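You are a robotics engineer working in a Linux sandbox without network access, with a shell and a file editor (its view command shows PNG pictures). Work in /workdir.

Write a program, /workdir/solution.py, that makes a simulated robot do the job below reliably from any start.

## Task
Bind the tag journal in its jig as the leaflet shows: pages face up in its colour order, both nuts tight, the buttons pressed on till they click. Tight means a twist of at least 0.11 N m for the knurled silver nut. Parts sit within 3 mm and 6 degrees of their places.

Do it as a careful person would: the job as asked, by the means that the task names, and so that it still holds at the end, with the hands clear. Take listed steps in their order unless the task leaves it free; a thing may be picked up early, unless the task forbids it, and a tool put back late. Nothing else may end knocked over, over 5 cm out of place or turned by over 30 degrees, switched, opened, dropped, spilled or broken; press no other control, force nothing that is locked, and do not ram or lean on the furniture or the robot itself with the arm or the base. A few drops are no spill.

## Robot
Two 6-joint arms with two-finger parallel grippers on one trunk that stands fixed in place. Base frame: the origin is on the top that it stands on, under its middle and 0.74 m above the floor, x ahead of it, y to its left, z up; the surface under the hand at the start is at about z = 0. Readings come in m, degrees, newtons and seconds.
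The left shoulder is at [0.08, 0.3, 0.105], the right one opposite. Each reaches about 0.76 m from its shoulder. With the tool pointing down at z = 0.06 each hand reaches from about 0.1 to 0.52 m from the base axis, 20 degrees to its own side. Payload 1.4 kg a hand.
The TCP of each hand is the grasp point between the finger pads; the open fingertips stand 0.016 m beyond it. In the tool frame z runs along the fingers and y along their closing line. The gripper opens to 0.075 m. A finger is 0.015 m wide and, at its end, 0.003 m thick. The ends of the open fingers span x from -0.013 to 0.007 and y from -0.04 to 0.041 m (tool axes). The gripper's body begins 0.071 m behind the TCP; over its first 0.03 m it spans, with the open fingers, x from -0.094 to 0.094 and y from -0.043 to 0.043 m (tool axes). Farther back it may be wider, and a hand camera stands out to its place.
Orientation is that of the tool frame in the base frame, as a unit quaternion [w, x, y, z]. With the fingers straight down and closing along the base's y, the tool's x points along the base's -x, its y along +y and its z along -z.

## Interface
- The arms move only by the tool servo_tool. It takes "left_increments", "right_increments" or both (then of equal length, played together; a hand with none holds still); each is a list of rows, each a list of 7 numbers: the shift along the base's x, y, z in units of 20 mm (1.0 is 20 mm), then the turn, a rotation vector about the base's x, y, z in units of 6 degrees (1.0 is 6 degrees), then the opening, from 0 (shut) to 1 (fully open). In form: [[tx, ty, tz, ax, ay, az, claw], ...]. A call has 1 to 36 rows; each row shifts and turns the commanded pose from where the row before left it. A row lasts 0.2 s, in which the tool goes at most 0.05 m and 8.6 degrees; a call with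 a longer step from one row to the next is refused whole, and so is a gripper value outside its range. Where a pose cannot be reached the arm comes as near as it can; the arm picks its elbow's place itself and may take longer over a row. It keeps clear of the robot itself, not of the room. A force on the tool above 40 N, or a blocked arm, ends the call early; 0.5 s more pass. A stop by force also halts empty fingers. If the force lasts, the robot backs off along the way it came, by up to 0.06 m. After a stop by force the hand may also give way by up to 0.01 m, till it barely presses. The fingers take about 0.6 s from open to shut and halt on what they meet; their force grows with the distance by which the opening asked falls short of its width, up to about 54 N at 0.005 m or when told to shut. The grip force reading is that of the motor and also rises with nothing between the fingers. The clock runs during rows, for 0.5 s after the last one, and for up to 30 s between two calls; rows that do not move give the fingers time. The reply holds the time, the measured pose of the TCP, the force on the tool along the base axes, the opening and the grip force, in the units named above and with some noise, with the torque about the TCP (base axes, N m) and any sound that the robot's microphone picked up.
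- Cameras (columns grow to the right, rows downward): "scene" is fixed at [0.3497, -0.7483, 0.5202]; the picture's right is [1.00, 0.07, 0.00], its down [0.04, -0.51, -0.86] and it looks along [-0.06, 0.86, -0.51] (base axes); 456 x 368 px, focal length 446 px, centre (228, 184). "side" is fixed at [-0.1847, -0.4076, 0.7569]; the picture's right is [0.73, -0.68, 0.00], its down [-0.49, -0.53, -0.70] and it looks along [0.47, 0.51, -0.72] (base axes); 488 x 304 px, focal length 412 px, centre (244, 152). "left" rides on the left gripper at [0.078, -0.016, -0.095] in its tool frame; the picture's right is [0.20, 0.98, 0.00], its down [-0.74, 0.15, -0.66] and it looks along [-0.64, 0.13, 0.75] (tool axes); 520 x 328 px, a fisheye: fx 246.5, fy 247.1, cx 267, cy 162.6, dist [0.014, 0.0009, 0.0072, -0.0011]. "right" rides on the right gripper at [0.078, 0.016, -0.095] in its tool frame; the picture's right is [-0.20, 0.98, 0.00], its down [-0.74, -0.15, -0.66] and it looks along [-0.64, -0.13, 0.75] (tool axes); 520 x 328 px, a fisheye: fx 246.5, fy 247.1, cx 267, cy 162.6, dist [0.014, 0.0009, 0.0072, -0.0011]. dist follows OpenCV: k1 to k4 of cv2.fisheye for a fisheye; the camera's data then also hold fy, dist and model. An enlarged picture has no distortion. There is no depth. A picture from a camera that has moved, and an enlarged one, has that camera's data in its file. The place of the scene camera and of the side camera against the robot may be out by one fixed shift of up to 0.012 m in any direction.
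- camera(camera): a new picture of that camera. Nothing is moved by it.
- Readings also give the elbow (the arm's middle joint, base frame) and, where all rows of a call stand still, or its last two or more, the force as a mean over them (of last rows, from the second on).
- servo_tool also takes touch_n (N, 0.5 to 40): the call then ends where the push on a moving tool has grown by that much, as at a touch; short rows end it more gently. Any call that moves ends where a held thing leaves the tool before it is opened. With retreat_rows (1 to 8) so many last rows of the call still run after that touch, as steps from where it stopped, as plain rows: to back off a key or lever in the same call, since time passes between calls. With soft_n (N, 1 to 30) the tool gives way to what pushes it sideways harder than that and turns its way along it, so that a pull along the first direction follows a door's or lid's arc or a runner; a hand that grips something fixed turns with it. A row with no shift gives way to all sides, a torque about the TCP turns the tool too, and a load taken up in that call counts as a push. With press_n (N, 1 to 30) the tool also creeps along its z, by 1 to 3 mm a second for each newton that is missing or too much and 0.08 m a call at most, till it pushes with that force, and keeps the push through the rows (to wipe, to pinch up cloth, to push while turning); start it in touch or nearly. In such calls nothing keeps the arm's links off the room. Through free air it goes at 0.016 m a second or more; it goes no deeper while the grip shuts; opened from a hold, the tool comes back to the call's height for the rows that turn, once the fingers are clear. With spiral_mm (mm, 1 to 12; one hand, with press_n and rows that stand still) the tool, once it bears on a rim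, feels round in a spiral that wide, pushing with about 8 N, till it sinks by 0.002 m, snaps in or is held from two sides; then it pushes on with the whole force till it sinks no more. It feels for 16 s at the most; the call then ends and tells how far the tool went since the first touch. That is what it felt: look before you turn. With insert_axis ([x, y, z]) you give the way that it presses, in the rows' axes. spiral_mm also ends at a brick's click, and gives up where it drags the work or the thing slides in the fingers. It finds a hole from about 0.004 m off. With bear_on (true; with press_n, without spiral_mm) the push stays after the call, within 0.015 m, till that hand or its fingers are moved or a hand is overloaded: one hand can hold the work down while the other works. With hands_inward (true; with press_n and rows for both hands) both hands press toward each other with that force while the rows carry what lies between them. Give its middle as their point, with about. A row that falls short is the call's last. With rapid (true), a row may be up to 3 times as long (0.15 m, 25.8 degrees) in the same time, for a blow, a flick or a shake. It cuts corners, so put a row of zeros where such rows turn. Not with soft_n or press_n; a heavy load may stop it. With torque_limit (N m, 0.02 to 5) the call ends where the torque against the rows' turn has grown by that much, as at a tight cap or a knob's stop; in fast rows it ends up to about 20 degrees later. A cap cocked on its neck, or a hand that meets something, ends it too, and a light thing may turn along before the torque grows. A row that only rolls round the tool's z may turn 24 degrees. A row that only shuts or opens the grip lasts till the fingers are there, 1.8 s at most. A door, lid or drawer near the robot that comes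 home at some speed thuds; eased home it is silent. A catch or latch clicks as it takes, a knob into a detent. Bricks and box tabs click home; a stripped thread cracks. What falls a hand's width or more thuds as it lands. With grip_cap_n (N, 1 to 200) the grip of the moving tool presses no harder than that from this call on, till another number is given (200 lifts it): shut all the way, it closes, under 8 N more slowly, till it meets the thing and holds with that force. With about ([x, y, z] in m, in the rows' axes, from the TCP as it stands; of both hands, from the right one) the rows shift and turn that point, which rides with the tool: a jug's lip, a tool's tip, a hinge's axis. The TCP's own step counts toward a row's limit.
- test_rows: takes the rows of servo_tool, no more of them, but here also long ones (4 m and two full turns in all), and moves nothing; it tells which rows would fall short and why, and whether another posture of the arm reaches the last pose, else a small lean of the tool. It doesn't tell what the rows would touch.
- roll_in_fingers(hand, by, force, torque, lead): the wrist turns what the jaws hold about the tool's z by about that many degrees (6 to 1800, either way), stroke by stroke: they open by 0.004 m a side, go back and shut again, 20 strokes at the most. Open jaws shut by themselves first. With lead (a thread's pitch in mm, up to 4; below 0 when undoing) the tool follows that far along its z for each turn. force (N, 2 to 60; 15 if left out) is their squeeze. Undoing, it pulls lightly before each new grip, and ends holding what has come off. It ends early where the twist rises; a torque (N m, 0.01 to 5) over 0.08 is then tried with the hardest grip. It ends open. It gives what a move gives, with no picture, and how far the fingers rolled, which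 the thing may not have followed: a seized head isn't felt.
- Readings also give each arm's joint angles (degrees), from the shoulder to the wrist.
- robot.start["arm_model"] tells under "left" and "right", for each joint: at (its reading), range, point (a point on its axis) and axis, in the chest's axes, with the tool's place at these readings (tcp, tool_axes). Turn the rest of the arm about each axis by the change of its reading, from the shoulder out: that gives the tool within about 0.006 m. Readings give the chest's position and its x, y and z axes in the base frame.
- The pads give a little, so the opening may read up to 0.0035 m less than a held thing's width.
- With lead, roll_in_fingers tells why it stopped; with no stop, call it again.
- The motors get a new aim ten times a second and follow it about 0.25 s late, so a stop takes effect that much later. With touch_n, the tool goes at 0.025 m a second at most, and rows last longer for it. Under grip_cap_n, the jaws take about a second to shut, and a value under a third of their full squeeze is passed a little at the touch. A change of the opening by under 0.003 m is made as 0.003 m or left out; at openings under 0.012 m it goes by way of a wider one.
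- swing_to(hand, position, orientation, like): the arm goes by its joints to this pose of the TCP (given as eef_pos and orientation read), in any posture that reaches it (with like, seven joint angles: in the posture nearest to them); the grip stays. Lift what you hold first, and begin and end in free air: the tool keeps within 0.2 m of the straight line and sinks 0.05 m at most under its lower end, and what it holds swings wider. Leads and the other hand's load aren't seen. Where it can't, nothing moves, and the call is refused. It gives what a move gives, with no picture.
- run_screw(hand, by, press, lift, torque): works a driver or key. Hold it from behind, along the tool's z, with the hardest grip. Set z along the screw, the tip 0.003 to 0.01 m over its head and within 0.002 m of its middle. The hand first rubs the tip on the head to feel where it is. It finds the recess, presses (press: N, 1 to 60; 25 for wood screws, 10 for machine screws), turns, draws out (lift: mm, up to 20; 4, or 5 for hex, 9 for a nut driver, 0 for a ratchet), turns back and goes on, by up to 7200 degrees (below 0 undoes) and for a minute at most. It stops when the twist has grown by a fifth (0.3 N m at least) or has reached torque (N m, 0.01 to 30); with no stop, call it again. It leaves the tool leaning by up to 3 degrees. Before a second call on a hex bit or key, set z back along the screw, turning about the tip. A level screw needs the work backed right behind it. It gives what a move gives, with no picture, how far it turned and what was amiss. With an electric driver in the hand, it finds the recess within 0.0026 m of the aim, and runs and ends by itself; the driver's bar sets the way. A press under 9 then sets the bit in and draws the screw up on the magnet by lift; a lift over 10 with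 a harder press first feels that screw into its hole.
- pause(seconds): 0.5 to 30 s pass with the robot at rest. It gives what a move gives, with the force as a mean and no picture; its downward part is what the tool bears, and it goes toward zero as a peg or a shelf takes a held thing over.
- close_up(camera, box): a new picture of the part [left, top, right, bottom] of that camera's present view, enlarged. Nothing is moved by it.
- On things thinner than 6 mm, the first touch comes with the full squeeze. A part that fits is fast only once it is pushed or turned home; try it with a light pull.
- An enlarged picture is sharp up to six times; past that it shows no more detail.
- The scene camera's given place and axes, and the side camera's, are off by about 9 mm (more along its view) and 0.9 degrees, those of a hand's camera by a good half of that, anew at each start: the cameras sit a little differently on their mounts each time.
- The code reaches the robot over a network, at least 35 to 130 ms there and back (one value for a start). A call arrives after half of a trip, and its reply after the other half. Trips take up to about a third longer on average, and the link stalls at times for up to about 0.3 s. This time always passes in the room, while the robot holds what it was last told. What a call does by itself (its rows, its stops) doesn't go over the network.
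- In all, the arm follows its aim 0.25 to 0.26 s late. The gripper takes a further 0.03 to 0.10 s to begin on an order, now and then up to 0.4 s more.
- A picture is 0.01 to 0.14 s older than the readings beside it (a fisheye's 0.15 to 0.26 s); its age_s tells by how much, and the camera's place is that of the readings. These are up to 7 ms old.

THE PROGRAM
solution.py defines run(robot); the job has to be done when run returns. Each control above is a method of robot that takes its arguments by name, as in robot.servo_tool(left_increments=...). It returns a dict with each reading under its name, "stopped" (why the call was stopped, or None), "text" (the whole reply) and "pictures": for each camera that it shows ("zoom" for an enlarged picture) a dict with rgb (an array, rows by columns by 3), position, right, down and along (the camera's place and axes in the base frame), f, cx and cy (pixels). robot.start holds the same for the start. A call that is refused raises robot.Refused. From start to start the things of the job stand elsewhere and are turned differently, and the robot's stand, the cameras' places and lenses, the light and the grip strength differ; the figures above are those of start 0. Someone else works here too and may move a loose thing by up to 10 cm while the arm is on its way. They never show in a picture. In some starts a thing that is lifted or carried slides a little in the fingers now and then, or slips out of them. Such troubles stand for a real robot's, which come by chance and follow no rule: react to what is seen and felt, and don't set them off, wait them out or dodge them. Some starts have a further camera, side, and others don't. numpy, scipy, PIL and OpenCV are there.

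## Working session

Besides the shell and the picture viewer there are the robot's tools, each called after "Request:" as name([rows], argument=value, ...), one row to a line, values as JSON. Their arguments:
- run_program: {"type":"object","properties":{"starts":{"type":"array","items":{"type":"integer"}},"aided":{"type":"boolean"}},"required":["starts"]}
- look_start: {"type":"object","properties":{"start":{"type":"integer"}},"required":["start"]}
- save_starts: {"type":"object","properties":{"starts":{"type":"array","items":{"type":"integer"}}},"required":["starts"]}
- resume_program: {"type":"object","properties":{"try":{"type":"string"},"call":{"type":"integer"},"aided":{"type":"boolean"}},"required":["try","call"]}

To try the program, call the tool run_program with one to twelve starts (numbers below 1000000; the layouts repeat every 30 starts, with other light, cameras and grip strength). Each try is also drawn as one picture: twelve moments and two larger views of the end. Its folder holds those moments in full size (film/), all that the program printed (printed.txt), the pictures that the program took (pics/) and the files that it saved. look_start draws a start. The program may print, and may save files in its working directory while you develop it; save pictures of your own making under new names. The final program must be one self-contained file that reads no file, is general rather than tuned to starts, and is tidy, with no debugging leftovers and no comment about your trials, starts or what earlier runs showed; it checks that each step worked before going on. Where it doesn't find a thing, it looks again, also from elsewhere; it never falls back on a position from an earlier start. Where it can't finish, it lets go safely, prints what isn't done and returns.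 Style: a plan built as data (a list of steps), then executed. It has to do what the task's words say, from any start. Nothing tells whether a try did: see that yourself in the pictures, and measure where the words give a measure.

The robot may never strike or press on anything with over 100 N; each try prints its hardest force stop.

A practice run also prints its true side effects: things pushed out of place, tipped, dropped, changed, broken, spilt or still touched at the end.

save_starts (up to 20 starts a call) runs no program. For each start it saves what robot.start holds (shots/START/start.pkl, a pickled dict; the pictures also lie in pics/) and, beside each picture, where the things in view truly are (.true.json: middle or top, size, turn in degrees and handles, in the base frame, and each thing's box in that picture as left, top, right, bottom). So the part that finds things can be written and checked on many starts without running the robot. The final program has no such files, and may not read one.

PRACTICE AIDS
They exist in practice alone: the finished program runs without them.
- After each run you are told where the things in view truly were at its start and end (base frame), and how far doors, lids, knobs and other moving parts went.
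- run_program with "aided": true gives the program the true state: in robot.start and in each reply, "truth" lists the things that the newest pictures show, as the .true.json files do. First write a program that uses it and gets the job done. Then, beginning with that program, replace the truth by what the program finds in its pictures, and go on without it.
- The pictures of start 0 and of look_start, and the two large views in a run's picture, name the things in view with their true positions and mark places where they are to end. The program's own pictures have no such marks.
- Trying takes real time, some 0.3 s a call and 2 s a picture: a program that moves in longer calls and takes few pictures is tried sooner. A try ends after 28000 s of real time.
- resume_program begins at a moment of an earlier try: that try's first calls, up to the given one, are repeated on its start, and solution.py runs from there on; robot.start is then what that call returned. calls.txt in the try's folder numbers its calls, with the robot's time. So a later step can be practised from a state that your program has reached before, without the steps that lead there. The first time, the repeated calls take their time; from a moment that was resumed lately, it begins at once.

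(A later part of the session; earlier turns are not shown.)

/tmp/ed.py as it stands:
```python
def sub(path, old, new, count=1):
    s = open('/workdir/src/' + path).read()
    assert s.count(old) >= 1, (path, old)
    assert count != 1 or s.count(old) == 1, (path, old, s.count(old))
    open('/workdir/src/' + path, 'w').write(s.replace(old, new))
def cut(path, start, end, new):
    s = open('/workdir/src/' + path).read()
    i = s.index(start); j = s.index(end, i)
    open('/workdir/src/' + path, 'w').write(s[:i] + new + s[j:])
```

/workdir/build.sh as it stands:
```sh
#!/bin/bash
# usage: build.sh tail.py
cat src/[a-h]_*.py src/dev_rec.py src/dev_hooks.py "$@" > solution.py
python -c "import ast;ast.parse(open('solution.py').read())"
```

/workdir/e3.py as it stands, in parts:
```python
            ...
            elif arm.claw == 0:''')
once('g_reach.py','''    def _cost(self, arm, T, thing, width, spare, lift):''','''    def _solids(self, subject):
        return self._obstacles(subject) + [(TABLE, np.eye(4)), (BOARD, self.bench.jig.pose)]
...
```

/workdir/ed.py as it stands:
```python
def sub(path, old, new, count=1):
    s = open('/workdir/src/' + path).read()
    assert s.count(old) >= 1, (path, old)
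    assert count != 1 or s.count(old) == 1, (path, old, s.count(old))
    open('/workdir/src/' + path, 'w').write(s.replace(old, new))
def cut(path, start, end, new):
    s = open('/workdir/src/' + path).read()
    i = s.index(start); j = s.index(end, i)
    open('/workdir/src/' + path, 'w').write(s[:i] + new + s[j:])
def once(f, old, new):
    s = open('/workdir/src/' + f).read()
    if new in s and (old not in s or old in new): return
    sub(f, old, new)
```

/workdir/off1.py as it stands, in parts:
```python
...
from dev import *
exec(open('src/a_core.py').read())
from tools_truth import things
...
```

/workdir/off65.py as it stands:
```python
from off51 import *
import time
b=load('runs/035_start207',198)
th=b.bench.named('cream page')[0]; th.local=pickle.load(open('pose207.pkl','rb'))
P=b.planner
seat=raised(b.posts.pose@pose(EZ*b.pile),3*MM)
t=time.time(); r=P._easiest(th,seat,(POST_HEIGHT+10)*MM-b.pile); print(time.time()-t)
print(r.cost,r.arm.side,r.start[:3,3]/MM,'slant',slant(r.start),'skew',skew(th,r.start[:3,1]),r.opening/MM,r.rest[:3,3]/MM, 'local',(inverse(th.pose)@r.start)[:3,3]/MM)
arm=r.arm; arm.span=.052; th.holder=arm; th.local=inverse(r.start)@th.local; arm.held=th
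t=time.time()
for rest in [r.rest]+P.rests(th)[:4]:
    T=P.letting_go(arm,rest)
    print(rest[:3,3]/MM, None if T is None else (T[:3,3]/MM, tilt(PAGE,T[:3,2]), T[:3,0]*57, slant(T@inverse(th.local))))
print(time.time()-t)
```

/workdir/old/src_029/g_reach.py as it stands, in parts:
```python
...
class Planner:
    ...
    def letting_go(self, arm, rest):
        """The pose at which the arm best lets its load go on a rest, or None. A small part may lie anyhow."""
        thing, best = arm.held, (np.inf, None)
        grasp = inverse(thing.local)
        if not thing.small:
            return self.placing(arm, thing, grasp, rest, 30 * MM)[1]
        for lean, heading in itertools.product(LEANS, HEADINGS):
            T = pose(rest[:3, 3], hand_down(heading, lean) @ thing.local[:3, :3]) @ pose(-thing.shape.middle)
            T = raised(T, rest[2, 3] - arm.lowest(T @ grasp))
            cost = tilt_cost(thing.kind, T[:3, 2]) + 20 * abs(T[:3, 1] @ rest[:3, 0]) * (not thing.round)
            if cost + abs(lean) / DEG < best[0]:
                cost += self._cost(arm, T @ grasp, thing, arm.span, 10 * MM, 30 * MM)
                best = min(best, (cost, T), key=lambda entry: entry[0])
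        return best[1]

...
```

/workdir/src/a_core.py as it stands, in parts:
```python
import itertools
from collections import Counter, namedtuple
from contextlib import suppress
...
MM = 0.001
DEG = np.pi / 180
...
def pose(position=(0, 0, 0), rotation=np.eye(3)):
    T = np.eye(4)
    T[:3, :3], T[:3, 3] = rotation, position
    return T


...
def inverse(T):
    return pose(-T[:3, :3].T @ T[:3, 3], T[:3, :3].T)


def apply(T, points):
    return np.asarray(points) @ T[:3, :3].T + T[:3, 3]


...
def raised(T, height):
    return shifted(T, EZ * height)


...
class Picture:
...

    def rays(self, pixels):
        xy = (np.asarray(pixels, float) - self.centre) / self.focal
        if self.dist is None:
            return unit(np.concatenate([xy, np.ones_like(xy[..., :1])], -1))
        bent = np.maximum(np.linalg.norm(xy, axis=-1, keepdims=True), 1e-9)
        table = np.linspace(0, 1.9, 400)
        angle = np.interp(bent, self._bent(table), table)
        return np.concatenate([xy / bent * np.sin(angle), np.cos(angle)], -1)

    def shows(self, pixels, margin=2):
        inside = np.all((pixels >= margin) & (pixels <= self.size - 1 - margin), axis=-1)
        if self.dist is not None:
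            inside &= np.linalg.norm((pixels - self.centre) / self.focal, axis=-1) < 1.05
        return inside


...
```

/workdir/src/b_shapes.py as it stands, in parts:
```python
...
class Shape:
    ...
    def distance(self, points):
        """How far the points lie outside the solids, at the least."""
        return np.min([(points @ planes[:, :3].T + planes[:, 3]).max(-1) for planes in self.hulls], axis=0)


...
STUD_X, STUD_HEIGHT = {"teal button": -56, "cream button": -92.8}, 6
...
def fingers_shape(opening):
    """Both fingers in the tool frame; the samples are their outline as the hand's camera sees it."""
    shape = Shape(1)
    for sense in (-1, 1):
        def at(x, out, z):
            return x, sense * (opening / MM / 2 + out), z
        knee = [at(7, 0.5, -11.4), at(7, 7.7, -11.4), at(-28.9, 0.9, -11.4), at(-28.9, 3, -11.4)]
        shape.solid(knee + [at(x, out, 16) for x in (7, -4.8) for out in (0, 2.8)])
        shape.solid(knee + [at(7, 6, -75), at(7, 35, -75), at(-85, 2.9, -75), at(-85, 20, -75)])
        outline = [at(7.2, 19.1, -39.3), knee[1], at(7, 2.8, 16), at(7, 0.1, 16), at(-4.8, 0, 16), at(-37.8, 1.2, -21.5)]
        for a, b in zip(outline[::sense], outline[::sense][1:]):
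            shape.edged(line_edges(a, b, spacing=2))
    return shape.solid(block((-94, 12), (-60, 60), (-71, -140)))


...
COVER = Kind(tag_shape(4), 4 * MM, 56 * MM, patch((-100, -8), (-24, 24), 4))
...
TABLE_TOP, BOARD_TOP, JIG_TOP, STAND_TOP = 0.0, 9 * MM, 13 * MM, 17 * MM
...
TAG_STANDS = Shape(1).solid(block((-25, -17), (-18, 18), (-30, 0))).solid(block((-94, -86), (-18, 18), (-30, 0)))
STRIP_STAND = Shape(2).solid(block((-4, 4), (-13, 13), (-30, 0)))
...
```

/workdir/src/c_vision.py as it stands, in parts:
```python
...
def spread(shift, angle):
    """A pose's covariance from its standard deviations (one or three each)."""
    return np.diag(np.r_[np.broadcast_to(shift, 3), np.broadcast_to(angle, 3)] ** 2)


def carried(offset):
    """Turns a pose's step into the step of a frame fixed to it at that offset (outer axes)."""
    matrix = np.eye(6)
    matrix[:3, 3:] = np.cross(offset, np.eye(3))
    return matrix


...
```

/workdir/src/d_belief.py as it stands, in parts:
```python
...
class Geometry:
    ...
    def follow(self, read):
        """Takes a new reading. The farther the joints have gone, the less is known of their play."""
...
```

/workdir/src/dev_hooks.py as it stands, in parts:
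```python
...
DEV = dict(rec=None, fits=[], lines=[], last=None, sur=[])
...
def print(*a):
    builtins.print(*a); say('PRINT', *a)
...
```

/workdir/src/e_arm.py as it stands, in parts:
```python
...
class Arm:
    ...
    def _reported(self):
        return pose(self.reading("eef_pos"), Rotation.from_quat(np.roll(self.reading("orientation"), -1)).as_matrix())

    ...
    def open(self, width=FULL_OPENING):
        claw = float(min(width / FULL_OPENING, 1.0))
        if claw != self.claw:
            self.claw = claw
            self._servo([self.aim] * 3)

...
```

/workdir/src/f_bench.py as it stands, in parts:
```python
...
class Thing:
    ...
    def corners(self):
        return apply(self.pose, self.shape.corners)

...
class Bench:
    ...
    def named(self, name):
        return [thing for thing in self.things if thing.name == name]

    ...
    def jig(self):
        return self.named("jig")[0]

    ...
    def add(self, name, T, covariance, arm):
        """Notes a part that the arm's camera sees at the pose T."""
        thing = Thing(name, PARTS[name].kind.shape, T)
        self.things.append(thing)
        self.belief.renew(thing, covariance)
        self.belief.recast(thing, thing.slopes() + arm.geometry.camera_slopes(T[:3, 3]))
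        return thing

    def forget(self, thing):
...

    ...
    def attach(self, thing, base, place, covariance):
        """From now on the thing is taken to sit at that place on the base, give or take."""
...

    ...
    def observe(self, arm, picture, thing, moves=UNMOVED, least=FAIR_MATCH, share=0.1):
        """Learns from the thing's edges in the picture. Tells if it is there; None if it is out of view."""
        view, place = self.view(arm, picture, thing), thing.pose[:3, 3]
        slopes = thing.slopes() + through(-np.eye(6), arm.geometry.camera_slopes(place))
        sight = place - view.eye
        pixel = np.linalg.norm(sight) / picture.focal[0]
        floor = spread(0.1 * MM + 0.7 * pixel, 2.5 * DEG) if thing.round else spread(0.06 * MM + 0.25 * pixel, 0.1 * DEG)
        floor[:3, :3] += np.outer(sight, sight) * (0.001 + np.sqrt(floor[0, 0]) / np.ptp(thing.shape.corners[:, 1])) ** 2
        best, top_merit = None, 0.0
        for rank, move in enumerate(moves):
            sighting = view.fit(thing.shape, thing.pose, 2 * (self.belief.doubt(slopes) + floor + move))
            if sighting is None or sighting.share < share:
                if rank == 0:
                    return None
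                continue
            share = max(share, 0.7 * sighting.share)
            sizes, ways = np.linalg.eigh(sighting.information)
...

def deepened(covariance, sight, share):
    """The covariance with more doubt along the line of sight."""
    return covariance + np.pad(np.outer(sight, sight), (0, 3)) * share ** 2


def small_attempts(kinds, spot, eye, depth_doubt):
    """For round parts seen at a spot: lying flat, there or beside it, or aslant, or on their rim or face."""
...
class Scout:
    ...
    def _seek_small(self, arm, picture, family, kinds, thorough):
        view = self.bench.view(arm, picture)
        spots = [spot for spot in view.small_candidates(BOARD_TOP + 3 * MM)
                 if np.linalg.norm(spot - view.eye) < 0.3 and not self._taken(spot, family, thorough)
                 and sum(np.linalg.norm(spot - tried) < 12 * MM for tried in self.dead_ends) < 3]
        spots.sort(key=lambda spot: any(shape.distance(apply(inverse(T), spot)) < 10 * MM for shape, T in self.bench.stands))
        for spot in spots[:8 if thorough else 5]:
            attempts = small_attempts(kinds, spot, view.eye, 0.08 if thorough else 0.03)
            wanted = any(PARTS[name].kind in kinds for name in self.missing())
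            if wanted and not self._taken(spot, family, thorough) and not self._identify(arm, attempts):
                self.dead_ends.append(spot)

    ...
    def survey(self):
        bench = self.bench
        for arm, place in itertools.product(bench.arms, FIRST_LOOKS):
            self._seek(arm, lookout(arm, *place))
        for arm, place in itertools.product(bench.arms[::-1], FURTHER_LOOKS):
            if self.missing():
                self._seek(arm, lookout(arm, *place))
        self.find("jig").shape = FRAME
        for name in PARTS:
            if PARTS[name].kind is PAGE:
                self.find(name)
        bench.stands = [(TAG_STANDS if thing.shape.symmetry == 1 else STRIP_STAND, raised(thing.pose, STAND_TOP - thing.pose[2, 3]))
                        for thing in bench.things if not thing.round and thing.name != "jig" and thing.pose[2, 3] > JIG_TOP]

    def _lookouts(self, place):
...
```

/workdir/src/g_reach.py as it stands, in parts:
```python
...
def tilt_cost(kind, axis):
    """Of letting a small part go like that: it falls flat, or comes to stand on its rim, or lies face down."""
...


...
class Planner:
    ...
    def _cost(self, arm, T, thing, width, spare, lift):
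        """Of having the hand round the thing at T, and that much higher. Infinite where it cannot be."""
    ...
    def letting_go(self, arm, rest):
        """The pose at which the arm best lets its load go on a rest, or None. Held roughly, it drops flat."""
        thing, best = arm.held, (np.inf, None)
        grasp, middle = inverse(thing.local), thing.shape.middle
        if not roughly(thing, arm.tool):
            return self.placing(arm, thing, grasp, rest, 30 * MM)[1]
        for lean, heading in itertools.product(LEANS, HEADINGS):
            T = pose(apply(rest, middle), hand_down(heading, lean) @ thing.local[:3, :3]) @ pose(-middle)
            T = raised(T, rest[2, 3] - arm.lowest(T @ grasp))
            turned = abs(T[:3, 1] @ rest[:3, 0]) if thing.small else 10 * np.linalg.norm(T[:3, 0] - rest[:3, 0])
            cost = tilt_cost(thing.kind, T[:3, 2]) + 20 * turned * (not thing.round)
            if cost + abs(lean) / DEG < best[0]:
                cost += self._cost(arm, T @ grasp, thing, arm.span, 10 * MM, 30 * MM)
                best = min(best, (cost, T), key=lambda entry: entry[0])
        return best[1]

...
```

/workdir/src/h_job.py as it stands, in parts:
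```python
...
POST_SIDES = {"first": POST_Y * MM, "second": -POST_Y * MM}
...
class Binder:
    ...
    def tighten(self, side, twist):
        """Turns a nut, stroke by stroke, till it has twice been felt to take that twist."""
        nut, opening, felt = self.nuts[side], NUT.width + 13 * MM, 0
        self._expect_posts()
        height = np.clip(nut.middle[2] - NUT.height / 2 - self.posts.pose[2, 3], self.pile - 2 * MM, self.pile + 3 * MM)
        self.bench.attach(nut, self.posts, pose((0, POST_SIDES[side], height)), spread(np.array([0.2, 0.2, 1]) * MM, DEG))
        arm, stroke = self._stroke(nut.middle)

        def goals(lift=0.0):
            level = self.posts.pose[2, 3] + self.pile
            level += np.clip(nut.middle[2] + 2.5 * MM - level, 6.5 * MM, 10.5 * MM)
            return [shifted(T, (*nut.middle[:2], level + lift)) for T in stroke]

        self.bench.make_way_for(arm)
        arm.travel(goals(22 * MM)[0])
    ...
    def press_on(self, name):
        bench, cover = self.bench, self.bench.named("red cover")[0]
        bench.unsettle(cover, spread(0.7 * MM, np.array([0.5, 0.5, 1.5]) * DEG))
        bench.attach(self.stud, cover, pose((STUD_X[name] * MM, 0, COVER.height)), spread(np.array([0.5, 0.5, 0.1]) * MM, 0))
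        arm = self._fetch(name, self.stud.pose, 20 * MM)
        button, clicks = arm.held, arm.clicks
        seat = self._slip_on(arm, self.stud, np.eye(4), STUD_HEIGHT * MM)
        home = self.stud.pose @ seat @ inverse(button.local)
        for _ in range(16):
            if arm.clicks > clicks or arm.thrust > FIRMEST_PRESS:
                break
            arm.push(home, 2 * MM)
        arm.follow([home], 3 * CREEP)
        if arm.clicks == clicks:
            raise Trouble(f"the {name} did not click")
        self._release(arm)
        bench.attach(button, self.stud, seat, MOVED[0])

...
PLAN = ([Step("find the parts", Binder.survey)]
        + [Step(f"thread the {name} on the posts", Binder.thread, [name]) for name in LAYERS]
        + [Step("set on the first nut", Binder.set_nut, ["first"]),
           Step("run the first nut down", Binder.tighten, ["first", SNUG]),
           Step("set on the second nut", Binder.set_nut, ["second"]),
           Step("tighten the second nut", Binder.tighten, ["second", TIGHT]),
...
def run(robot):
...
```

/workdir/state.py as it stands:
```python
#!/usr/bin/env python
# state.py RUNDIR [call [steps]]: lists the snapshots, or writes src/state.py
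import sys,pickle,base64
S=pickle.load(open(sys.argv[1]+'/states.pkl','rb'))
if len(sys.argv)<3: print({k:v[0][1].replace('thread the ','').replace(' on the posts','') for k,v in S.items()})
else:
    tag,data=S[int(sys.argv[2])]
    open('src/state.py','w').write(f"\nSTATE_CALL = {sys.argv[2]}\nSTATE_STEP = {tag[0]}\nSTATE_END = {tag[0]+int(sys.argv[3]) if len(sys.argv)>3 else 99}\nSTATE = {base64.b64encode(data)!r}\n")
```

```bash
cd /workdir && cat > e7.py <<'E'
from ed import *
cut('g_reach.py', '            turned = abs(T[:3, 1] @ rest', '                cost += self._cost(arm, T @ grasp', '''            cost = tilt_cost(thing.kind, T[:3, 2]) + 20 * abs(T[:3, 1] @ rest[:3, 0]) * (not thing.round)
            if cost + abs(lean) / DEG < best[0] and (thing.small or T[:3, 0] @ rest[:3, 0] > np.cos(15 * DEG)):
''')
E
python e7.py && python off65.py && sed -n '/def letting_go/,/return best/p' src/g_reach.py
```

```text
1.5458331108093262
81.91965357980462 right [ 388.8 -105.2   49.1] slant 34.765845482974306 skew 7.999999999998427 73.80294460192836 [245.7 249.2  17.0] local [-52.9   1.3   9.2]
[245.7 249.2  17.0] None
[245.7 249.2  17.0] None
[ 340.3 -240.4   17.0] (array([ 340.0, -241.3,   22.1]), np.float64(11.295265140641458), array([-0.0, 56.4, -7.9]), np.float64(3.078324659199975e-06))
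[435.5  99.0  17.0] None
[150.0   0.0   0.0] None
0.5955722332000732
    def letting_go(self, arm, rest):
        """The pose at which the arm best lets its load go on a rest, or None. Held roughly, it drops flat."""
        thing, best = arm.held, (np.inf, None)
        grasp, middle = inverse(thing.local), thing.shape.middle
        if not roughly(thing, arm.tool):
            return self.placing(arm, thing, grasp, rest, 30 * MM)[1]
        for lean, heading in itertools.product(LEANS, HEADINGS):
            T = pose(apply(rest, middle), hand_down(heading, lean) @ thing.local[:3, :3]) @ pose(-middle)
            T = raised(T, rest[2, 3] - arm.lowest(T @ grasp))
            cost = tilt_cost(thing.kind, T[:3, 2]) + 20 * abs(T[:3, 1] @ rest[:3, 0]) * (not thing.round)
            if cost + abs(lean) / DEG < best[0] and (thing.small or T[:3, 0] @ rest[:3, 0] > np.cos(15 * DEG)):
                cost += self._cost(arm, T @ grasp, thing, arm.span, 10 * MM, 30 * MM)
                best = min(best, (cost, T), key=lambda entry: entry[0])
        return best[1]
```

```bash
cd /workdir && ./state.py runs/035_start207 198 2 && cat >> src/state.py <<'E'
_restore = restore
def restore():
    b = _restore()
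    for arm in b.bench.arms:
        arm.reply = DEV['rec'].start; arm.aim = arm._reported(); arm.geometry.follow(arm.aim); arm.claw = 1.0
    b.bench.forget(b.bench.named('cream page')[0]); b.bench.lost['cream page'] = np.array([.36, -.12, .05])
    return b
E
./build.sh src/state.py; sed -n 225,232p runs/035_start207/calls.txt | cut -c1-150
```

```text
225 525.5 s close_up
226 527.2 s close_up
227 533.8 s servo_tool
228 533.9 s camera
229 535.3 s close_up
230 536.6 s close_up
231 554.6 s servo_tool
232 556.6 s servo_tool
```

Request:
resume_program(try="035_start207", call=227, aided=true)

```text
start 207: the program ran to its end; ended at 709 s after 107 calls; force stops 0; side effects: none; picture: runs/036_start207/film.png
truly, at the start (base frame, m): black tag page middle [0.243, 0.195, 0.02], turned -90.0 degrees; brown spacer strip middle [0.233, 0.08, 0.019], turned -90.0 degrees; pink tag page middle [0.338, -0.295, 0.02], turned -90.0 degrees; brown spacer strip middle [0.233, 0.024, 0.019], turned -90.0 degrees; cream tag page middle [0.433, 0.045, 0.02], turned -90.0 degrees; brown spacer strip middle [0.233, -0.032, 0.019], turned -90.0 degrees; teal tag page middle [0.338, 0.195, 0.02], turned -90.0 degrees; brown spacer strip middle [0.233, -0.088, 0.019], turned -90.0 degrees; yellow tag page middle [0.338, 0.045, 0.02], turned -90.0 degrees; brown spacer strip middle [0.233, -0.144, 0.019], turned -90.0 degrees; purple tag page middle [0.433, 0.195, 0.02], turned -90.0 degrees; brown spacer strip middle [0.233, -0.2, 0.019], turned -90.0 degrees; red front cover middle [0.433, -0.295, 0.022], turned -90.0 degrees; brass binding bar middle [0.233, -0.28, 0.019], turned -90.0 degrees; knurled silver nut middle [0.163, -0.219, 0.006],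 turned -66.0 degrees; knurled silver nut middle [0.189, -0.337, 0.015], turned -112.0 degrees
truly, at the end (base frame, m): black tag page middle [0.348, -0.12, 0.016], turned -90.0 degrees; brown spacer strip middle [0.347, -0.066, 0.017], turned -90.0 degrees; pink tag page middle [0.348, -0.119, 0.021], turned -90.0 degrees; brown spacer strip middle [0.348, -0.066, 0.022], turned -90.0 degrees; cream tag page middle [0.348, -0.119, 0.027], turned -90.0 degrees; brown spacer strip middle [0.348, -0.066, 0.028], turned -89.0 degrees; teal tag page middle [0.338, 0.195, 0.02], turned -90.0 degrees; brown spacer strip middle [0.233, -0.088, 0.019], turned -90.0 degrees; yellow tag page middle [0.338, 0.045, 0.02], turned -90.0 degrees; brown spacer strip middle [0.233, -0.144, 0.019], turned -90.0 degrees; purple tag page middle [0.433, 0.195, 0.02], turned -90.0 degrees; brown spacer strip middle [0.233, -0.2, 0.019], turned -90.0 degrees; red front cover middle [0.433, -0.295, 0.022], turned -90.0 degrees; brass binding bar middle [0.233, -0.28, 0.019], turned -90.0 degrees; knurled silver nut middle [0.163, -0.219, 0.006], turned -66.0 degrees; knurled silver nut middle [0.189, -0.337, 0.015], turned -112.0 degrees
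undone []
```

```bash
cd /workdir && ./tr.py 036 0..75 -w 200 | grep -v wide | head -110
```

```text
== runs/036_start207
[0] STEP thread the cream page on the posts
[1] servo r 7 tool [385.0 -213.5 119.6] lag [2.1 0.4 1.0] F [-4 -1 -2] Mz -0.06 op 74.9 0.0
[3] identify None [360.4 -177.4 46.9] [0.57, 0.55, 0.53] 
[4] identify None [362.0 -82.6 49.4] [0.54, 0.51, 0.49] 
[5] identify None [238.6 -278.2 23.1] [0.96, 0.86, 0.52] 
[6] identify None [305.2 -189.3 19.6] [0.78, 0.47, 0.43] 
[7] servo r 22 tool [327.3 -140.4 119.6] lag [1.5 0.5 -0.3] F [-3 -3 -2] Mz 0.04 op 74.9 0.1
[9] identify None [350.1 -65.0 50.5] [0.55, 0.54, 0.52] 
[10] identify None [438.5 -241.1 15.2] [0.81, 0.63, 0.54] 
[11] identify None [341.0 -63.7 15.7] [0.92, 0.7, 0.68] 
[12] identify None [324.5 -92.9 49.7] [0.78, 0.73, 0.67] 
[13] servo r 22 tool [393.9 -191.7 120.2] lag [-0.6 -0.3 0.4] F [-2 0 -2] Mz -0.03 op 74.9 0.0
[15] identify None [242.5 -277.0 30.2] [0.89, 0.48, 0.45] 
[16] obs r cream page True q91 sh0.88 chi0 [0.0 -0.0 0.0 -0.0 0.0 0.0] at [386.5 -52.8 58.7] T[-3,0,-1] y-91 t35
[16] identify cream page [383.7 -51.2 41.1] [0.92, 0.91, 0.75] T[-3,0,-1] y-91 t35
[16] WAY cream page [386.6 -103.9 42.7] [26.9 -17.4 47.1] right cost 81 z [-19.3 25.7 -47.1] x [0.1 0.9] op 74 ('REST', array([245.7, 249.2, 17.0]))
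[18] servo r 38 tool [388.4 -106.1 102.8] lag [-0.0 -0.4 -1.3] F [4 0 1] Mz 0.07 op 74.9 0.0
[19] servo r 3 tool [388.4 -106.1 102.9] lag [-0.0 -0.2 -0.6] F [4 0 1] Mz 0.06 op 74.9 0.0
[21] obs r cream page True q92 sh0.93 chi3 [0.3 -0.1 0.4 0.2 0.6 0.2] at [386.6 -52.0 58.2] T[-3,-1,0] y-91 t35
[22] servo r 6 tool [387.3 -105.9 121.5] lag [-1.1 -1.0 -1.6] F [-2 0 -2] Mz -0.01 op 74.9 0.1
[23] obs r cream page True q93 sh0.90 chi5 [0.2 -0.7 0.5 0.2 0.2 0.1] at [386.6 -52.2 58.4] T[-3,-1,0] y-91 t35
[25] servo r 39 tool [387.9 -105.1 51.8] lag [-0.8 -0.0 1.4] F [0 0 1] Mz 0.02 op 74.9 0.1
[26] obs r cream page True q91 sh1.00 chi7 [-0.4 1.3 -0.2 -0.1 0.1 0.2] at [386.8 -51.9 58.6] T[-3,-1,0] y-91 t35
[27] servo r 5 tool [388.7 -105.2 48.7] lag [-0.4 -0.6 0.2] F [-3 -1 1] Mz 0.0 op 74.9 0.1
[28] servo r 5 25 tool [389.7 -105.1 48.1] lag [0.8 -0.2 -0.5] F [1 0 0] Mz 0.03 op 55.0 20.9
[29] servo r 7 tool [390.7 -105.1 72.2] lag [1.0 -0.0 -3.9] F [0 0 -2] Mz 0.01 op 55.0 21.5
[30] obs r cream page True q92 sh0.91 chi3 [1.0 0.8 -0.3 -0.1 -0.9 -0.2] at [52.2 0.8 17.2] T[-3,-2,0] y-91 t35
[31] servo r 22 tool [339.7 -294.9 55.9] lag [0.4 -0.6 2.4] F [-1 0 2] Mz -0.03 op 55.0 20.9
[32] obs r cream page True q92 sh0.91 chi0 [-0.0 -0.0 -0.1 0.0 -0.2 0.0] at [52.2 0.7 17.3] T[-2,-2,-1] y-90 t7
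[33] servo r 5 tool [338.9 -294.5 39.6] lag [-0.5 0.0 0.6] F [0 0 1] Mz 0.0 op 55.0 21.0
[34] servo r 8 tool [338.4 -294.2 34.3] lag [-1.1 0.3 0.2] F [-1 0 2] Mz 0.01 op 55.0 21.5
[35] servo r 3 tool [338.0 -294.9 34.1] lag [-0.9 -0.5 -0.1] F [0 0 2] Mz -0.05 op 66.0 0.0
[36] servo r 7 tool [337.6 -296.1 57.5] lag [-0.4 -1.2 -1.6] F [0 1 -2] Mz -0.03 op 66.0 0.0
[37] obs r cream page True q93/93 sh1.00 chi16/9 [-0.2 -0.6 -6.6 -0.0 -0.0 -0.3] at [338.6 -240.8 17.4] L T[-2,-2,0] y-90 t0
[37] WAY cream page [338.2 -294.3 19.9] [0.0 0.0 57.0] right cost 10 z [-0.0 -0.0 -57.0] x [-0.0 -1.0] op 74 
[38] servo r 33 tool [336.0 -239.2 85.5] lag [-2.7 0.5 -0.1] F [3 1 1] Mz -0.04 op 66.0 0.0
[39] servo r 3 tool [336.5 -238.9 85.2] lag [-0.8 0.5 -0.4] F [-1 0 0] Mz -0.03 op 73.9 0.1
[41] obs r cream page True q100 sh0.67 chi1 [-0.1 0.3 -0.1 -0.0 -0.0 0.1] at [338.7 -240.7 17.3] L T[-2,-2,0] y-90 t0
[42] servo r 10 tool [340.3 -238.0 43.9] lag [1.6 1.7 0.4] F [0 0 2] Mz 0.01 op 73.9 0.1
[43] obs r cream page True q100 sh0.68 chi1 [0.0 0.5 -0.4 -0.0 -0.0 0.1] at [338.7 -240.5 17.3] L T[-3,-2,0] y-90 t0
[44] servo r 8 tool [338.3 -239.5 33.2] lag [-0.4 -0.1 0.9] F [-1 0 2] Mz -0.04 op 73.9 0.0
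[45] obs r cream page True q100 sh0.71 chi6 [0.2 -0.7 -0.3 0.0 0.0 -0.1] at [338.8 -240.8 17.1] L T[-2,-2,0] y-90 t0
[46] servo r 5 tool [339.3 -240.3 30.0] lag [0.5 -0.5 -0.2] F [0 1 2] Mz -0.02 op 73.9 0.1
[47] servo r 5 25 tool [340.0 -240.3 29.3] lag [1.0 -0.2 -0.7] F [-1 0 0] Mz -0.01 op 55.4 20.9
[48] servo r 7 tool [340.0 -240.8 55.0] lag [-0.1 -0.5 -2.3] F [0 1 -2] Mz -0.03 op 55.4 20.9
[49] obs r cream page True q100 sh0.65 chi3 [0.4 -0.9 -0.2 0.1 -0.1 -0.6] at [1.2 0.8 12.6] T[-2,0,0] y-91 t0
[50] servo r 16 tool [349.1 -113.6 91.3] lag [-1.9 0.3 2.4] F [1 0 2] Mz 0.01 op 55.4 21.3
[51] obs r cream page True q100 sh0.30 chi0 [0.0 -0.2 0.2 0.1 -0.0 -0.0] at [1.3 0.8 12.5] T[-2,-2,1] y-90 t0
[51] obs r jig True q82 sh0.23 chi0 [-0.0 0.3 0.2 0.1 0.0 -0.0] at [350.1 -65.0 12.5] L 
[51] obs r posts True q93 sh0.62 chi1 [0.1 0.5 -0.4 0.0 -0.0 0.3] at [350.1 -64.8 12.5] 
[52] servo r 11 tool [354.3 -66.1 84.8] lag [3.4 -2.7 0.7] F [-5 -5 -2] Mz 0.03 op 55.4 20.9
[53] obs r cream page True q99 sh0.41 chi0 [-0.0 -0.1 0.2 0.0 -0.1 0.0] at [1.4 0.8 12.5] T[-2,-2,0] y-89 t0
[53] obs r jig True q96 sh0.16 chi1 [-0.5 0.2 0.2 0.0 0.1 0.0] at [350.1 -65.0 12.5] L 
[53] obs r posts None
[54] servo r 8 tool [353.0 -64.7 80.8] lag [2.0 -1.2 0.8] F [-1 -2 0] Mz 0.04 op 55.4 21.5
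[55] obs r cream page True q100 sh0.42 chi0 [-0.0 -0.0 0.1 -0.0 -0.0 -0.0] at [1.4 0.8 12.5] T[-3,-2,0] y-90 t0
[55] obs r jig True q96 sh0.16 chi1 [0.2 0.2 0.0 0.0 -0.0 0.0] at [350.1 -65.0 12.5] L 
[55] obs r posts None
[56] servo r 5 tool [350.5 -65.9 76.1] lag [-0.5 -2.4 -1.9] F [5 4 1] Mz 0.04 op 55.4 22.0
[57] obs r cream page True q98 sh0.42 chi0 [-0.0 -0.1 0.1 0.1 0.1 -0.0] at [1.4 0.9 12.5] T[-2,-1,0] y-90 t1
[57] obs r jig True q97 sh0.15 chi0 [0.2 0.2 0.1 0.0 -0.0 -0.0] at [350.1 -65.0 12.5] L 
[57] obs r posts None
[58] servo r 5 tool [350.6 -63.8 73.9] lag [-0.3 -0.4 -0.6] F [3 2 1] Mz 0.06 op 55.4 21.0
[59] servo r 5 tool [351.6 -63.4 72.8] lag [0.5 -0.2 0.8] F [-1 -2 0] Mz 0.01 op 55.4 21.4
[60] servo r 5 tool [350.9 -62.1 71.5] lag [0.2 1.2 2.0] F [1 -1 2] Mz -0.01 op 55.4 21.5
[61] servo r 5 tool [351.1 -63.2 68.7] lag [0.3 0.9 1.7] F [1 1 1] Mz 0.0 op 55.4 21.5
[61] SINKS cream page True from [-0.5 -2.4 1.1] to [0.2 0.2 -6.2]
[62] servo r 3 tool [351.2 -63.1 61.9] lag [0.2 0.2 2.5] F [3 3 8] Mz 0.0 op 55.4 21.3
[63] servo r 7 tool [351.8 -62.9 42.3] lag [0.8 0.4 1.8] F [0 0 2] Mz -0.01 op 55.4 21.4
[64] servo r 3 tool [351.4 -63.2 41.4] lag [0.4 0.1 0.9] F [1 1 1] Mz -0.02 op 66.5 0.0
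[65] servo r 7 tool [351.8 -62.4 64.4] lag [0.4 0.8 -1.9] F [0 0 -2] Mz 0.05 op 66.5 0.0
[66] obs r cream page True q99 sh0.52 chi1 [0.6 0.1 0.5 -0.1 0.1 -0.4] at [350.5 -64.8 23.8] T[-2,-1,1] y-90 t0
[66] SEATED cream page [0.4 0.0 0.3 -0.1 0.1 -0.3]
[66] STATE 264 (6, 'thread the cream page on the posts')
[66] STEP thread the spacer on the posts
[66] WAY spacer [235.2 -30.8 18.6] [0.0 0.1 57.0] right cost 12 z [-0.0 -0.1 -57.0] x [0.0 -1.0] op 74 
[67] servo r 14 tool [234.7 -31.4 86.7] lag [-0.5 -1.9 0.9] F [1 3 1] Mz 0.03 op 66.5 0.0
[68] servo r 3 tool [234.9 -31.3 86.4] lag [-0.1 -0.8 0.2] F [3 4 1] Mz 0.0 op 73.4 0.0
[70] obs r spacer True q100 sh1.00 chi2 [-0.2 -0.1 0.2 0.3 0.1 0.0] at [235.2 -30.8 17.1] L T[-2,-1,0] y-90 t0
[71] servo r 10 tool [235.6 -28.9 43.6] lag [0.4 0.7 2.0] F [0 -1 2] Mz 0.03 op 73.4 0.1
[72] obs r spacer True q100 sh1.00 chi1 [-0.1 -0.0 -0.2 0.3 0.1 0.0] at [235.2 -30.8 17.0] L T[-2,-1,0] y-90 t0
[73] servo r 8 tool [235.8 -30.1 32.0] lag [0.6 -0.2 -0.6] F [2 4 0] Mz 0.0 op 73.4 0.0
[74] obs r spacer True q100 sh1.00 chi3 [0.4 -0.4 0.1 0.3 -0.0 -0.1] at [235.4 -30.9 17.0] L T[-2,-1,0] y-90 t0
[75] servo r 4 tool [234.6 -30.7 30.7] lag [-0.7 -0.7 0.2] F [2 5 0] Mz 0.0 op 73.4 0.0
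```

```bash
cd /workdir && cat src/c_vision.py && awk 'length>120 {print FILENAME": "FNR": "length}' src/[a-h]_*.py
```

```text
# ---------------------------------------------------------------- fitting shapes to pictures

def sampled(image, pixels):
    """The image's values at any array of pixel positions."""
    flat = np.clip(pixels, -9, 9999).astype(np.float32).reshape(-1, pixels.shape[-2], 2)
    return cv2.remap(image, flat, None, cv2.INTER_LINEAR).reshape(pixels.shape[:-1] + image.shape[2:])


def toned(rgb):
    """A smoothed picture in which dark edges count about as much as bright ones."""
    return cv2.GaussianBlur(20 * np.sqrt(rgb.astype(np.float32) + 15), (0, 0), 0.8)


def edge_field(image, faint=5.0):
    """For each pixel the edge's strength (0 to 1) as a vector of twice its angle."""
    gx, gy = cv2.Sobel(image, -1, 1, 0, scale=1 / 8), cv2.Sobel(image, -1, 0, 1, scale=1 / 8)
    xx, yy, xy = (gx * gx).sum(2), (gy * gy).sum(2), (gx * gy).sum(2)
    return np.dstack([xx - yy, 2 * xy]) / (xx + yy + faint ** 2)[..., None]


def doubled(normals):
    return np.stack([normals[..., 0] ** 2 - normals[..., 1] ** 2, 2 * normals[..., 0] * normals[..., 1]], -1)


def spread(shift, angle):
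    """A pose's covariance from its standard deviations (one or three each)."""
    return np.diag(np.r_[np.broadcast_to(shift, 3), np.broadcast_to(angle, 3)] ** 2)


def carried(offset):
    """Turns a pose's step into the step of a frame fixed to it at that offset (outer axes)."""
    matrix = np.eye(6)
    matrix[:3, 3:] = np.cross(offset, np.eye(3))
    return matrix


def rotated(rotation):
    return np.kron(np.eye(2), rotation)


def support(matched, normals, weights):
    """The share of the edges that is matched; less where those that run one way are all but missing."""
    found, due = (normals.T @ (normals * w[:, None]) + 2 * np.eye(2) for w in (matched * weights, weights))
    return min(np.average(matched, weights=weights), 1.5 * np.linalg.eigvals(np.linalg.solve(due, found)).real.min())


Sighting = namedtuple("Sighting", "pose information pull quality share")


class View:
    """A picture with the place of its camera and the solids that may stand in the way."""

    def __init__(self, picture, camera, blockers):
        self.picture, self.camera, self.blockers = picture, camera, blockers
        self.eye = camera[:3, 3]

    def project(self, points):
        return self.picture.project(apply(inverse(self.camera), points))

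    def sees(self, points):
        clear = self.picture.shows(self.project(points), 3)
        for shape, T in self.blockers:
            clear &= ~shape.hides(apply(inverse(T), points), apply(inverse(T), self.eye), 0.7 * MM)
        return clear

    def colour(self, points, share=1.0):
        """The middling colour at that share of the points which is most vivid."""
        points = points[self.sees(points)]
        if len(points) < 4:
            return None
        colours = sampled(self.picture.rgb, self.project(points))
        chroma = np.ptp(colours, axis=1)
        return np.median(colours[chroma >= np.quantile(chroma, 1 - share)], axis=0)

    def _trace(self, samples, T):
        """Pixels and normals of the samples, and how the pixels move with a step of the pose."""
        points = apply(T, samples[:, :3])
        pixels = self.project(points)
        slope = np.stack([self.project(points + axis * 1e-5) - pixels for axis in np.eye(3)], -1) / 1e-5
        along = unit(np.einsum("nij,nj->ni", slope, samples[:, 3:6] @ T[:3, :3].T) + 1e-9)
        motion = np.concatenate([slope, np.cross((points - T[:3, 3])[:, None], slope)], -1)
        return pixels, np.c_[-along[:, 1], along[:, 0]], motion

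    def _glares(self, shape, T):
        dark, bright = np.percentile(sampled(self.picture.rgb, self.project(apply(T, shape.decal))), (10, 90), axis=0)
        return dark.min() > 115 and bright.min() > 165 and (bright - dark).max() < shape.least_contrast

    def _visible(self, shape, T):
        glaring = shape.decal is not None and self._glares(shape, T)
        samples = shape.edges(apply(inverse(T), self.eye), glaring)
        clear = self.sees(apply(T, samples[:, :3]))
        return samples[clear], samples[clear, 7].sum() / max(samples[:, 7].sum(), 1)

    def _search(self, samples, T, covariance):
        """The best pose on a grid along the three ways in which the doubt moves the edges most."""
        samples = samples[::1 + len(samples) // 130]
        pixels, normals, motion = self._trace(samples, T)
        root = np.linalg.cholesky(covariance + 1e-14 * np.eye(6))
        across = np.einsum("ni,nij->nj", normals, motion) @ root
        _, sizes, ways = np.linalg.svd(across / np.sqrt(len(across)), full_matrices=False)
        pitch = max(1.0, sizes[0] / 10, np.prod(sizes[:2]) ** (1 / 2) / 8, np.prod(sizes[:3]) ** (1 / 3) / 3.2)
        counts = (3 * sizes[:3] / pitch).astype(int)
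        grid = np.array(list(itertools.product(*[range(-n, n + 1) for n in counts]))) * pitch / sizes[:3]
        grid = grid[np.linalg.norm(grid, axis=1) < 3.3]
        shifts = np.einsum("nij,kj->kni", motion, grid @ ways[:3] @ root.T)
        field = cv2.GaussianBlur(self.picture.field, (0, 0), pitch)
        weights = doubled(normals) * (0.4 + 0.6 * samples[:, 7:])
        scores = (sampled(field, pixels + shifts) * weights).sum((1, 2)) * (1 - 0.015 * (grid ** 2).sum(1))
        return nudged(T, grid[scores.argmax()] @ ways[:3] @ root.T), min(8.0, max(1.5 * pitch, 1.5 * sizes[3], 2.0))

    def _nearest_edges(self, pixels, normals, reach):
        """Offset, strength (0 to 1) and sign of the likeliest edge along each normal."""
        offsets = np.arange(-int(2.5 * reach + 2), int(2.5 * reach + 2) + 0.1, 0.5)
        line = pixels[:, None] + normals[:, None] * offsets[:, None]
        along = np.c_[normals[:, 1], -normals[:, 0]][:, None]
        lanes = np.array([sampled(self.picture.toned, line + along * k) for k in (-1, 0, 1)])
        change = (lanes[:, :, 2:] - lanes[:, :, :-2]).mean(0)
        size = np.linalg.norm(change, axis=2)
        skew = np.linalg.norm(lanes[2] - lanes[0], axis=2)[:, 2:-2] / 2
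        before, here, after, offsets = size[:, :-2], size[:, 1:-1], size[:, 2:], offsets[2:-2]
        faint = np.maximum(4.0, 0.3 * size.max(1, keepdims=True))
        strength = ((here >= before) & (here > after)) * here ** 2 / (here ** 2 + faint ** 2 + 6 * skew ** 2)
        best = np.arange(len(pixels)), (strength * np.exp(-0.5 * (offsets / reach) ** 2)).argmax(1)
        fine = 0.25 * (before - after)[best] / np.minimum((before - 2 * here + after)[best], -1e-6)
        return offsets[best[1]] + np.clip(fine, -0.5, 0.5), strength[best], np.tanh(change[:, 1:-1][best].sum(1) / 30)

    def fit(self, shape, start, covariance):
        """Lays the shape's edges on the picture's, near the start pose. None if too little is in view."""
        samples, share = self._visible(shape, start)
        if samples[:, 7].sum() < 12:
            return None
        T, reach = self._search(samples, start, covariance)
        prior = np.linalg.inv(covariance + 1e-14 * np.eye(6))
        for stage in (0, 0, 1, 1, 2, 2, 3, 3, 3):
            if stage != 2:
                samples, share = self._visible(shape, T)
            if samples[:, 7].sum() < 12:
                return None
            pixels, normals, motion = self._trace(samples, T)
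            scale = np.median(np.linalg.norm(motion[:, :, :3], axis=(1, 2))) * MM / np.sqrt(2)
            close = max(0.9, 0.25 * scale)
            width = close * max(reach / close, 1) ** (1 - stage / 3)
            offsets, strength, sign = self._nearest_edges(pixels, normals, width)
            slopes = np.einsum("ni,nij->nj", normals, motion)
            facing = (np.cross(samples[:, 3:6], EZ) * (apply(inverse(T), self.eye) - samples[:, :3])).sum(1) > 0
            wall = np.abs(slopes[:, :3] @ T[:3, 2] * samples[:, 6]) * facing
            blur = np.hypot(0.7 * width, 0.6 * wall * (wall < 4))
            weights = strength * (0.3 + 0.7 * samples[:, 7]) / (1 + (offsets / blur) ** 2) ** 2 / (1.5 * blur) ** 2
            system = np.c_[slopes, sign, np.ones(len(sign))]
            normal = system.T @ (system * weights[:, None]) + np.diag([0] * 6 + [0.3 ** -2, (0.15 * close) ** -2])
            biases = np.c_[np.eye(6), -normal[:6, 6:] @ np.linalg.inv(normal[6:, 6:])]
            information, pull = biases @ normal[:, :6], biases @ system.T @ (weights * offsets)
            boost = (width / close) ** 2
            step = np.linalg.solve(boost * information + prior, boost * pull - prior @ between(start, T))
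            T = nudged(T, step)
        matched = (np.abs(offsets) < 1.7 * blur) * np.minimum(strength / 0.5, 1)
        return Sighting(T, information, pull - information @ step, support(matched, normals, samples[:, 7]), share)

    def from_above(self, height, half=0.32):
        """The edge field of the picture as it falls on a level plane, in 2 mm cells, and their corner."""
        corner = self.eye[:2] + 0.08 * unit(self.camera[:2, 2]) - half
        steps = (np.arange(int(2 * half / MM)) - 0.5) * MM
        points = np.dstack(np.meshgrid(corner[0] + steps, corner[1] + steps, [height]))
        field = edge_field(sampled(self.picture.toned, self.project(points)))
        coarse = points[2::4, 2::4]
        clear = self.sees(coarse.reshape(-1, 3)).reshape(coarse.shape[:2]).astype(np.float32)
        field = cv2.resize(field, None, fx=0.5, fy=0.5, interpolation=cv2.INTER_AREA)
        return field * cv2.erode(cv2.resize(clear, field.shape[:2]), np.ones((3, 3)))[..., None], corner

    def flat_candidates(self, kind, level):
        """Level poses at which the picture has edges like those of the kind's top, the best first."""
        field, corner = self.from_above(level + kind.height)
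        spectrum = fft.fft2(cv2.GaussianBlur(field, (0, 0), 0.9).view(np.complex64)[..., 0])
        samples = kind.shape.samples[kind.shape.samples[:, 7] > 0]
        middle = kind.shape.middle * (1, 1, 0)
        best, yaws = np.zeros(spectrum.shape), np.zeros(spectrum.shape)
        for yaw in np.arange(0, 360 / kind.shape.symmetry, 5 * kind.shape.symmetry) * DEG:
            rotation = turn(EZ * yaw)
            cells = np.round((samples[:, :3] - middle) @ rotation.T / (2 * MM)).astype(int)
            stencil = np.zeros(spectrum.shape, np.complex64)
            np.add.at(stencil, (cells[:, 1], cells[:, 0]), -doubled(samples[:, 3:6] @ rotation.T) @ (1, 1j))
            score = fft.ifft2(spectrum * fft.fft2(stencil).conj()).real / len(samples)
            yaws[score > best], best = yaw, np.maximum(best, score)
        return [flat_pose(*(corner + 2 * MM * np.array([column, row])), level, yaws[row, column]) @ pose(-middle)
                for row, column in peaks(best, 9, 0.14)[:12]]

    def small_candidates(self, height):
        """Places with edges in all directions within a small patch, or with a large button's rim; the best first."""
        field, corner = self.from_above(height)
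        strength = np.linalg.norm(field, axis=2)
        mixed = (cv2.GaussianBlur(strength ** 2, (0, 0), 3)
                 - np.linalg.norm(cv2.GaussianBlur(field * strength[..., None], (0, 0), 3), axis=2))
        offsets = np.dstack(np.meshgrid(*[np.arange(-18, 19, 2) * MM] * 2))
        rim = np.exp(-0.5 * ((np.linalg.norm(offsets, axis=2) - LARGE_BUTTON.width / 2) / (1.2 * MM)) ** 2)
        stencil = doubled(unit(offsets + 1e-9)) * (rim / rim.sum())[..., None]
        ringed = sum(cv2.filter2D(field[..., k], -1, stencil[..., k]) for k in (0, 1))
        return [np.r_[corner + 2 * MM * np.array([column, row]), height]
                for row, column in peaks(np.maximum(mixed, ringed - 0.3), 11, 0.26)]


def peaks(scores, apart, least):
    found = np.argwhere((scores == ndimage.maximum_filter(scores, apart)) & (scores > least))
    return sorted(map(tuple, found), key=lambda cell: -scores[cell])
src/b_shapes.py: 172: 121
src/f_bench.py: 155: 121
src/f_bench.py: 156: 121
src/f_bench.py: 358: 125
src/f_bench.py: 399: 132
src/f_bench.py: 400: 124
src/h_job.py: 258: 122
src/h_job.py: 294: 125
```

```bash
cd /workdir && cat > unused.py <<'E'
import ast,re,glob,collections
s=''.join(open(f).read() for f in sorted(glob.glob('src/[a-h]_*.py')))
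t=ast.parse(s)
defs=set()
for n in ast.walk(t):
    if isinstance(n,(ast.FunctionDef,ast.ClassDef)): defs.add(n.name)
    if isinstance(n,ast.Name) and isinstance(n.ctx,ast.Store): defs.add(n.id)
    if isinstance(n,ast.Attribute) and isinstance(n.ctx,ast.Store): defs.add(n.attr)
    if isinstance(n,(ast.Import,ast.ImportFrom)): defs|={a.asname or a.name for a in n.names}
loads=collections.Counter([n.id for n in ast.walk(t) if isinstance(n,ast.Name) and isinstance(n.ctx,ast.Load)]+[n.attr for n in ast.walk(t) if isinstance(n,ast.Attribute) and isinstance(n.ctx,ast.Load)])
print('never loaded',sorted(d for d in defs if not loads[d]))
for f in ast.walk(t):
    if isinstance(f,ast.FunctionDef):
        st={n.id for n in ast.walk(f) if isinstance(n,ast.Name) and isinstance(n.ctx,ast.Store)}|{a.arg for a in f.args.args}
        ld={n.id for n in ast.walk(f) if isinstance(n,ast.Name) and isinstance(n.ctx,ast.Load)}
        u=st-ld-{'_','self'}
        if u: print(f.name,u)
print(len(s.splitlines()),'lines',len(s),'chars')
E
python unused.py
```

```text
never loaded ['_', '__init__', 'rays']
2053 lines 100864 chars
```

```bash
cd /workdir && grep -n "rays" *.py src/*.py | grep -v "^solution\|^off\|^e[0-9]" | head; cat > e7.py <<'E'
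from ed import *
s=open('src/a_core.py').read()
if 'def rays' in s: cut('a_core.py', '    def rays(self, pixels):', '    def shows(self', '')
if not s.startswith('"""'):
    sub('a_core.py', 'import itertools\n', '''"""Binds the tag journal in its jig.

The hands' cameras find the parts by fitting their edges to the pictures. One filter keeps track of the
parts and of the errors of the arms. The job itself is PLAN, near the end: a list of steps that run()
carries out in order. A step that is not seen or felt to have worked is tried again.
"""
import itertools
''')
once('b_shapes.py', '''        outline = [at(7.2, 19.1, -39.3), knee[1], at(7, 2.8, 16), at(7, 0.1, 16), at(-4.8, 0, 16), at(-37.8, 1.2, -21.5)]
''', '''        tip = [at(7, 2.8, 16), at(7, 0.1, 16), at(-4.8, 0, 16)]
        outline = [at(7.2, 19.1, -39.3), knee[1], *tip, at(-37.8, 1.2, -21.5)]
''')
once('f_bench.py', '''        floor = spread(0.1 * MM + 0.7 * pixel, 2.5 * DEG) if thing.round else spread(0.06 * MM + 0.25 * pixel, 0.1 * DEG)
        floor[:3, :3] += np.outer(sight, sight) * (0.001 + np.sqrt(floor[0, 0]) / np.ptp(thing.shape.corners[:, 1])) ** 2
''', '''        blur, wobble = (0.1 * MM + 0.7 * pixel, 2.5 * DEG) if thing.round else (0.06 * MM + 0.25 * pixel, 0.1 * DEG)
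        floor = deepened(spread(blur, wobble), sight, 0.001 + blur / np.ptp(thing.shape.corners[:, 1]))
''')
s=open('src/f_bench.py').read()
D='''def deepened(covariance, sight, share):
    """The covariance with more doubt along the line of sight."""
    return covariance + np.pad(np.outer(sight, sight), (0, 3)) * share ** 2


'''
if D in s:
    sub('f_bench.py', D, ''); sub('c_vision.py', 'def carried(offset):', D + 'def carried(offset):')
once('f_bench.py', '''        spots.sort(key=lambda spot: any(shape.distance(apply(inverse(T), spot)) < 10 * MM for shape, T in self.bench.stands))
''', '''        spots.sort(key=lambda spot: any(shape.distance(apply(inverse(T), spot)) < 10 * MM
                                        for shape, T in self.bench.stands))
''')
once('f_bench.py', '''        bench.stands = [(TAG_STANDS if thing.shape.symmetry == 1 else STRIP_STAND, raised(thing.pose, STAND_TOP - thing.pose[2, 3]))
                        for thing in bench.things if not thing.round and thing.name != "jig" and thing.pose[2, 3] > JIG_TOP]
''', '''        plates = [thing for thing in bench.things if not thing.round and thing.name != "jig"]
        bench.stands = [(STRIP_STAND if plate.small else TAG_STANDS, raised(plate.pose, STAND_TOP - plate.pose[2, 3]))
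                        for plate in plates if plate.pose[2, 3] > JIG_TOP]
''')
once('h_job.py', '''        self.bench.attach(nut, self.posts, pose((0, POST_SIDES[side], height)), spread(np.array([0.2, 0.2, 1]) * MM, DEG))
''', '''        play = spread(np.array([0.2, 0.2, 1]) * MM, DEG)
        self.bench.attach(nut, self.posts, pose((0, POST_SIDES[side], height)), play)
''')
once('h_job.py', '''        bench.attach(self.stud, cover, pose((STUD_X[name] * MM, 0, COVER.height)), spread(np.array([0.5, 0.5, 0.1]) * MM, 0))
''', '''        play = spread(np.array([0.5, 0.5, 0.1]) * MM, 0)
        bench.attach(self.stud, cover, pose((STUD_X[name] * MM, 0, COVER.height)), play)
''')
E
python e7.py && awk 'length>120 {print FILENAME": "FNR": "length}' src/[a-h]_*.py; python unused.py; cat src/[a-h]_*.py > solution.py; python -c "import solution; print(len(solution.PLAN))"; rm -rf old/src_037; cp -r src old/src_037
```

```text
src/a_core.py:126:    def rays(self, pixels):
never loaded ['_', '__init__']
2055 lines 100848 chars
23
```

```bash
cd /workdir && python - <<'E'
from ed import *
once('h_job.py', "            except Trouble as trouble:\n                print(", "            except (Trouble, np.linalg.LinAlgError) as trouble:\n                print(")
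E
cat src/[a-h]_*.py > solution.py; python -c "import solution; print(len(solution.PLAN))"; rm -rf old/src_037; cp -r src old/src_037; cp solution.py old/clean_037.py; df -h /workdir | tail -1
```

```text
23
/dev/vda        252G  5.9G   76G   8% /
```

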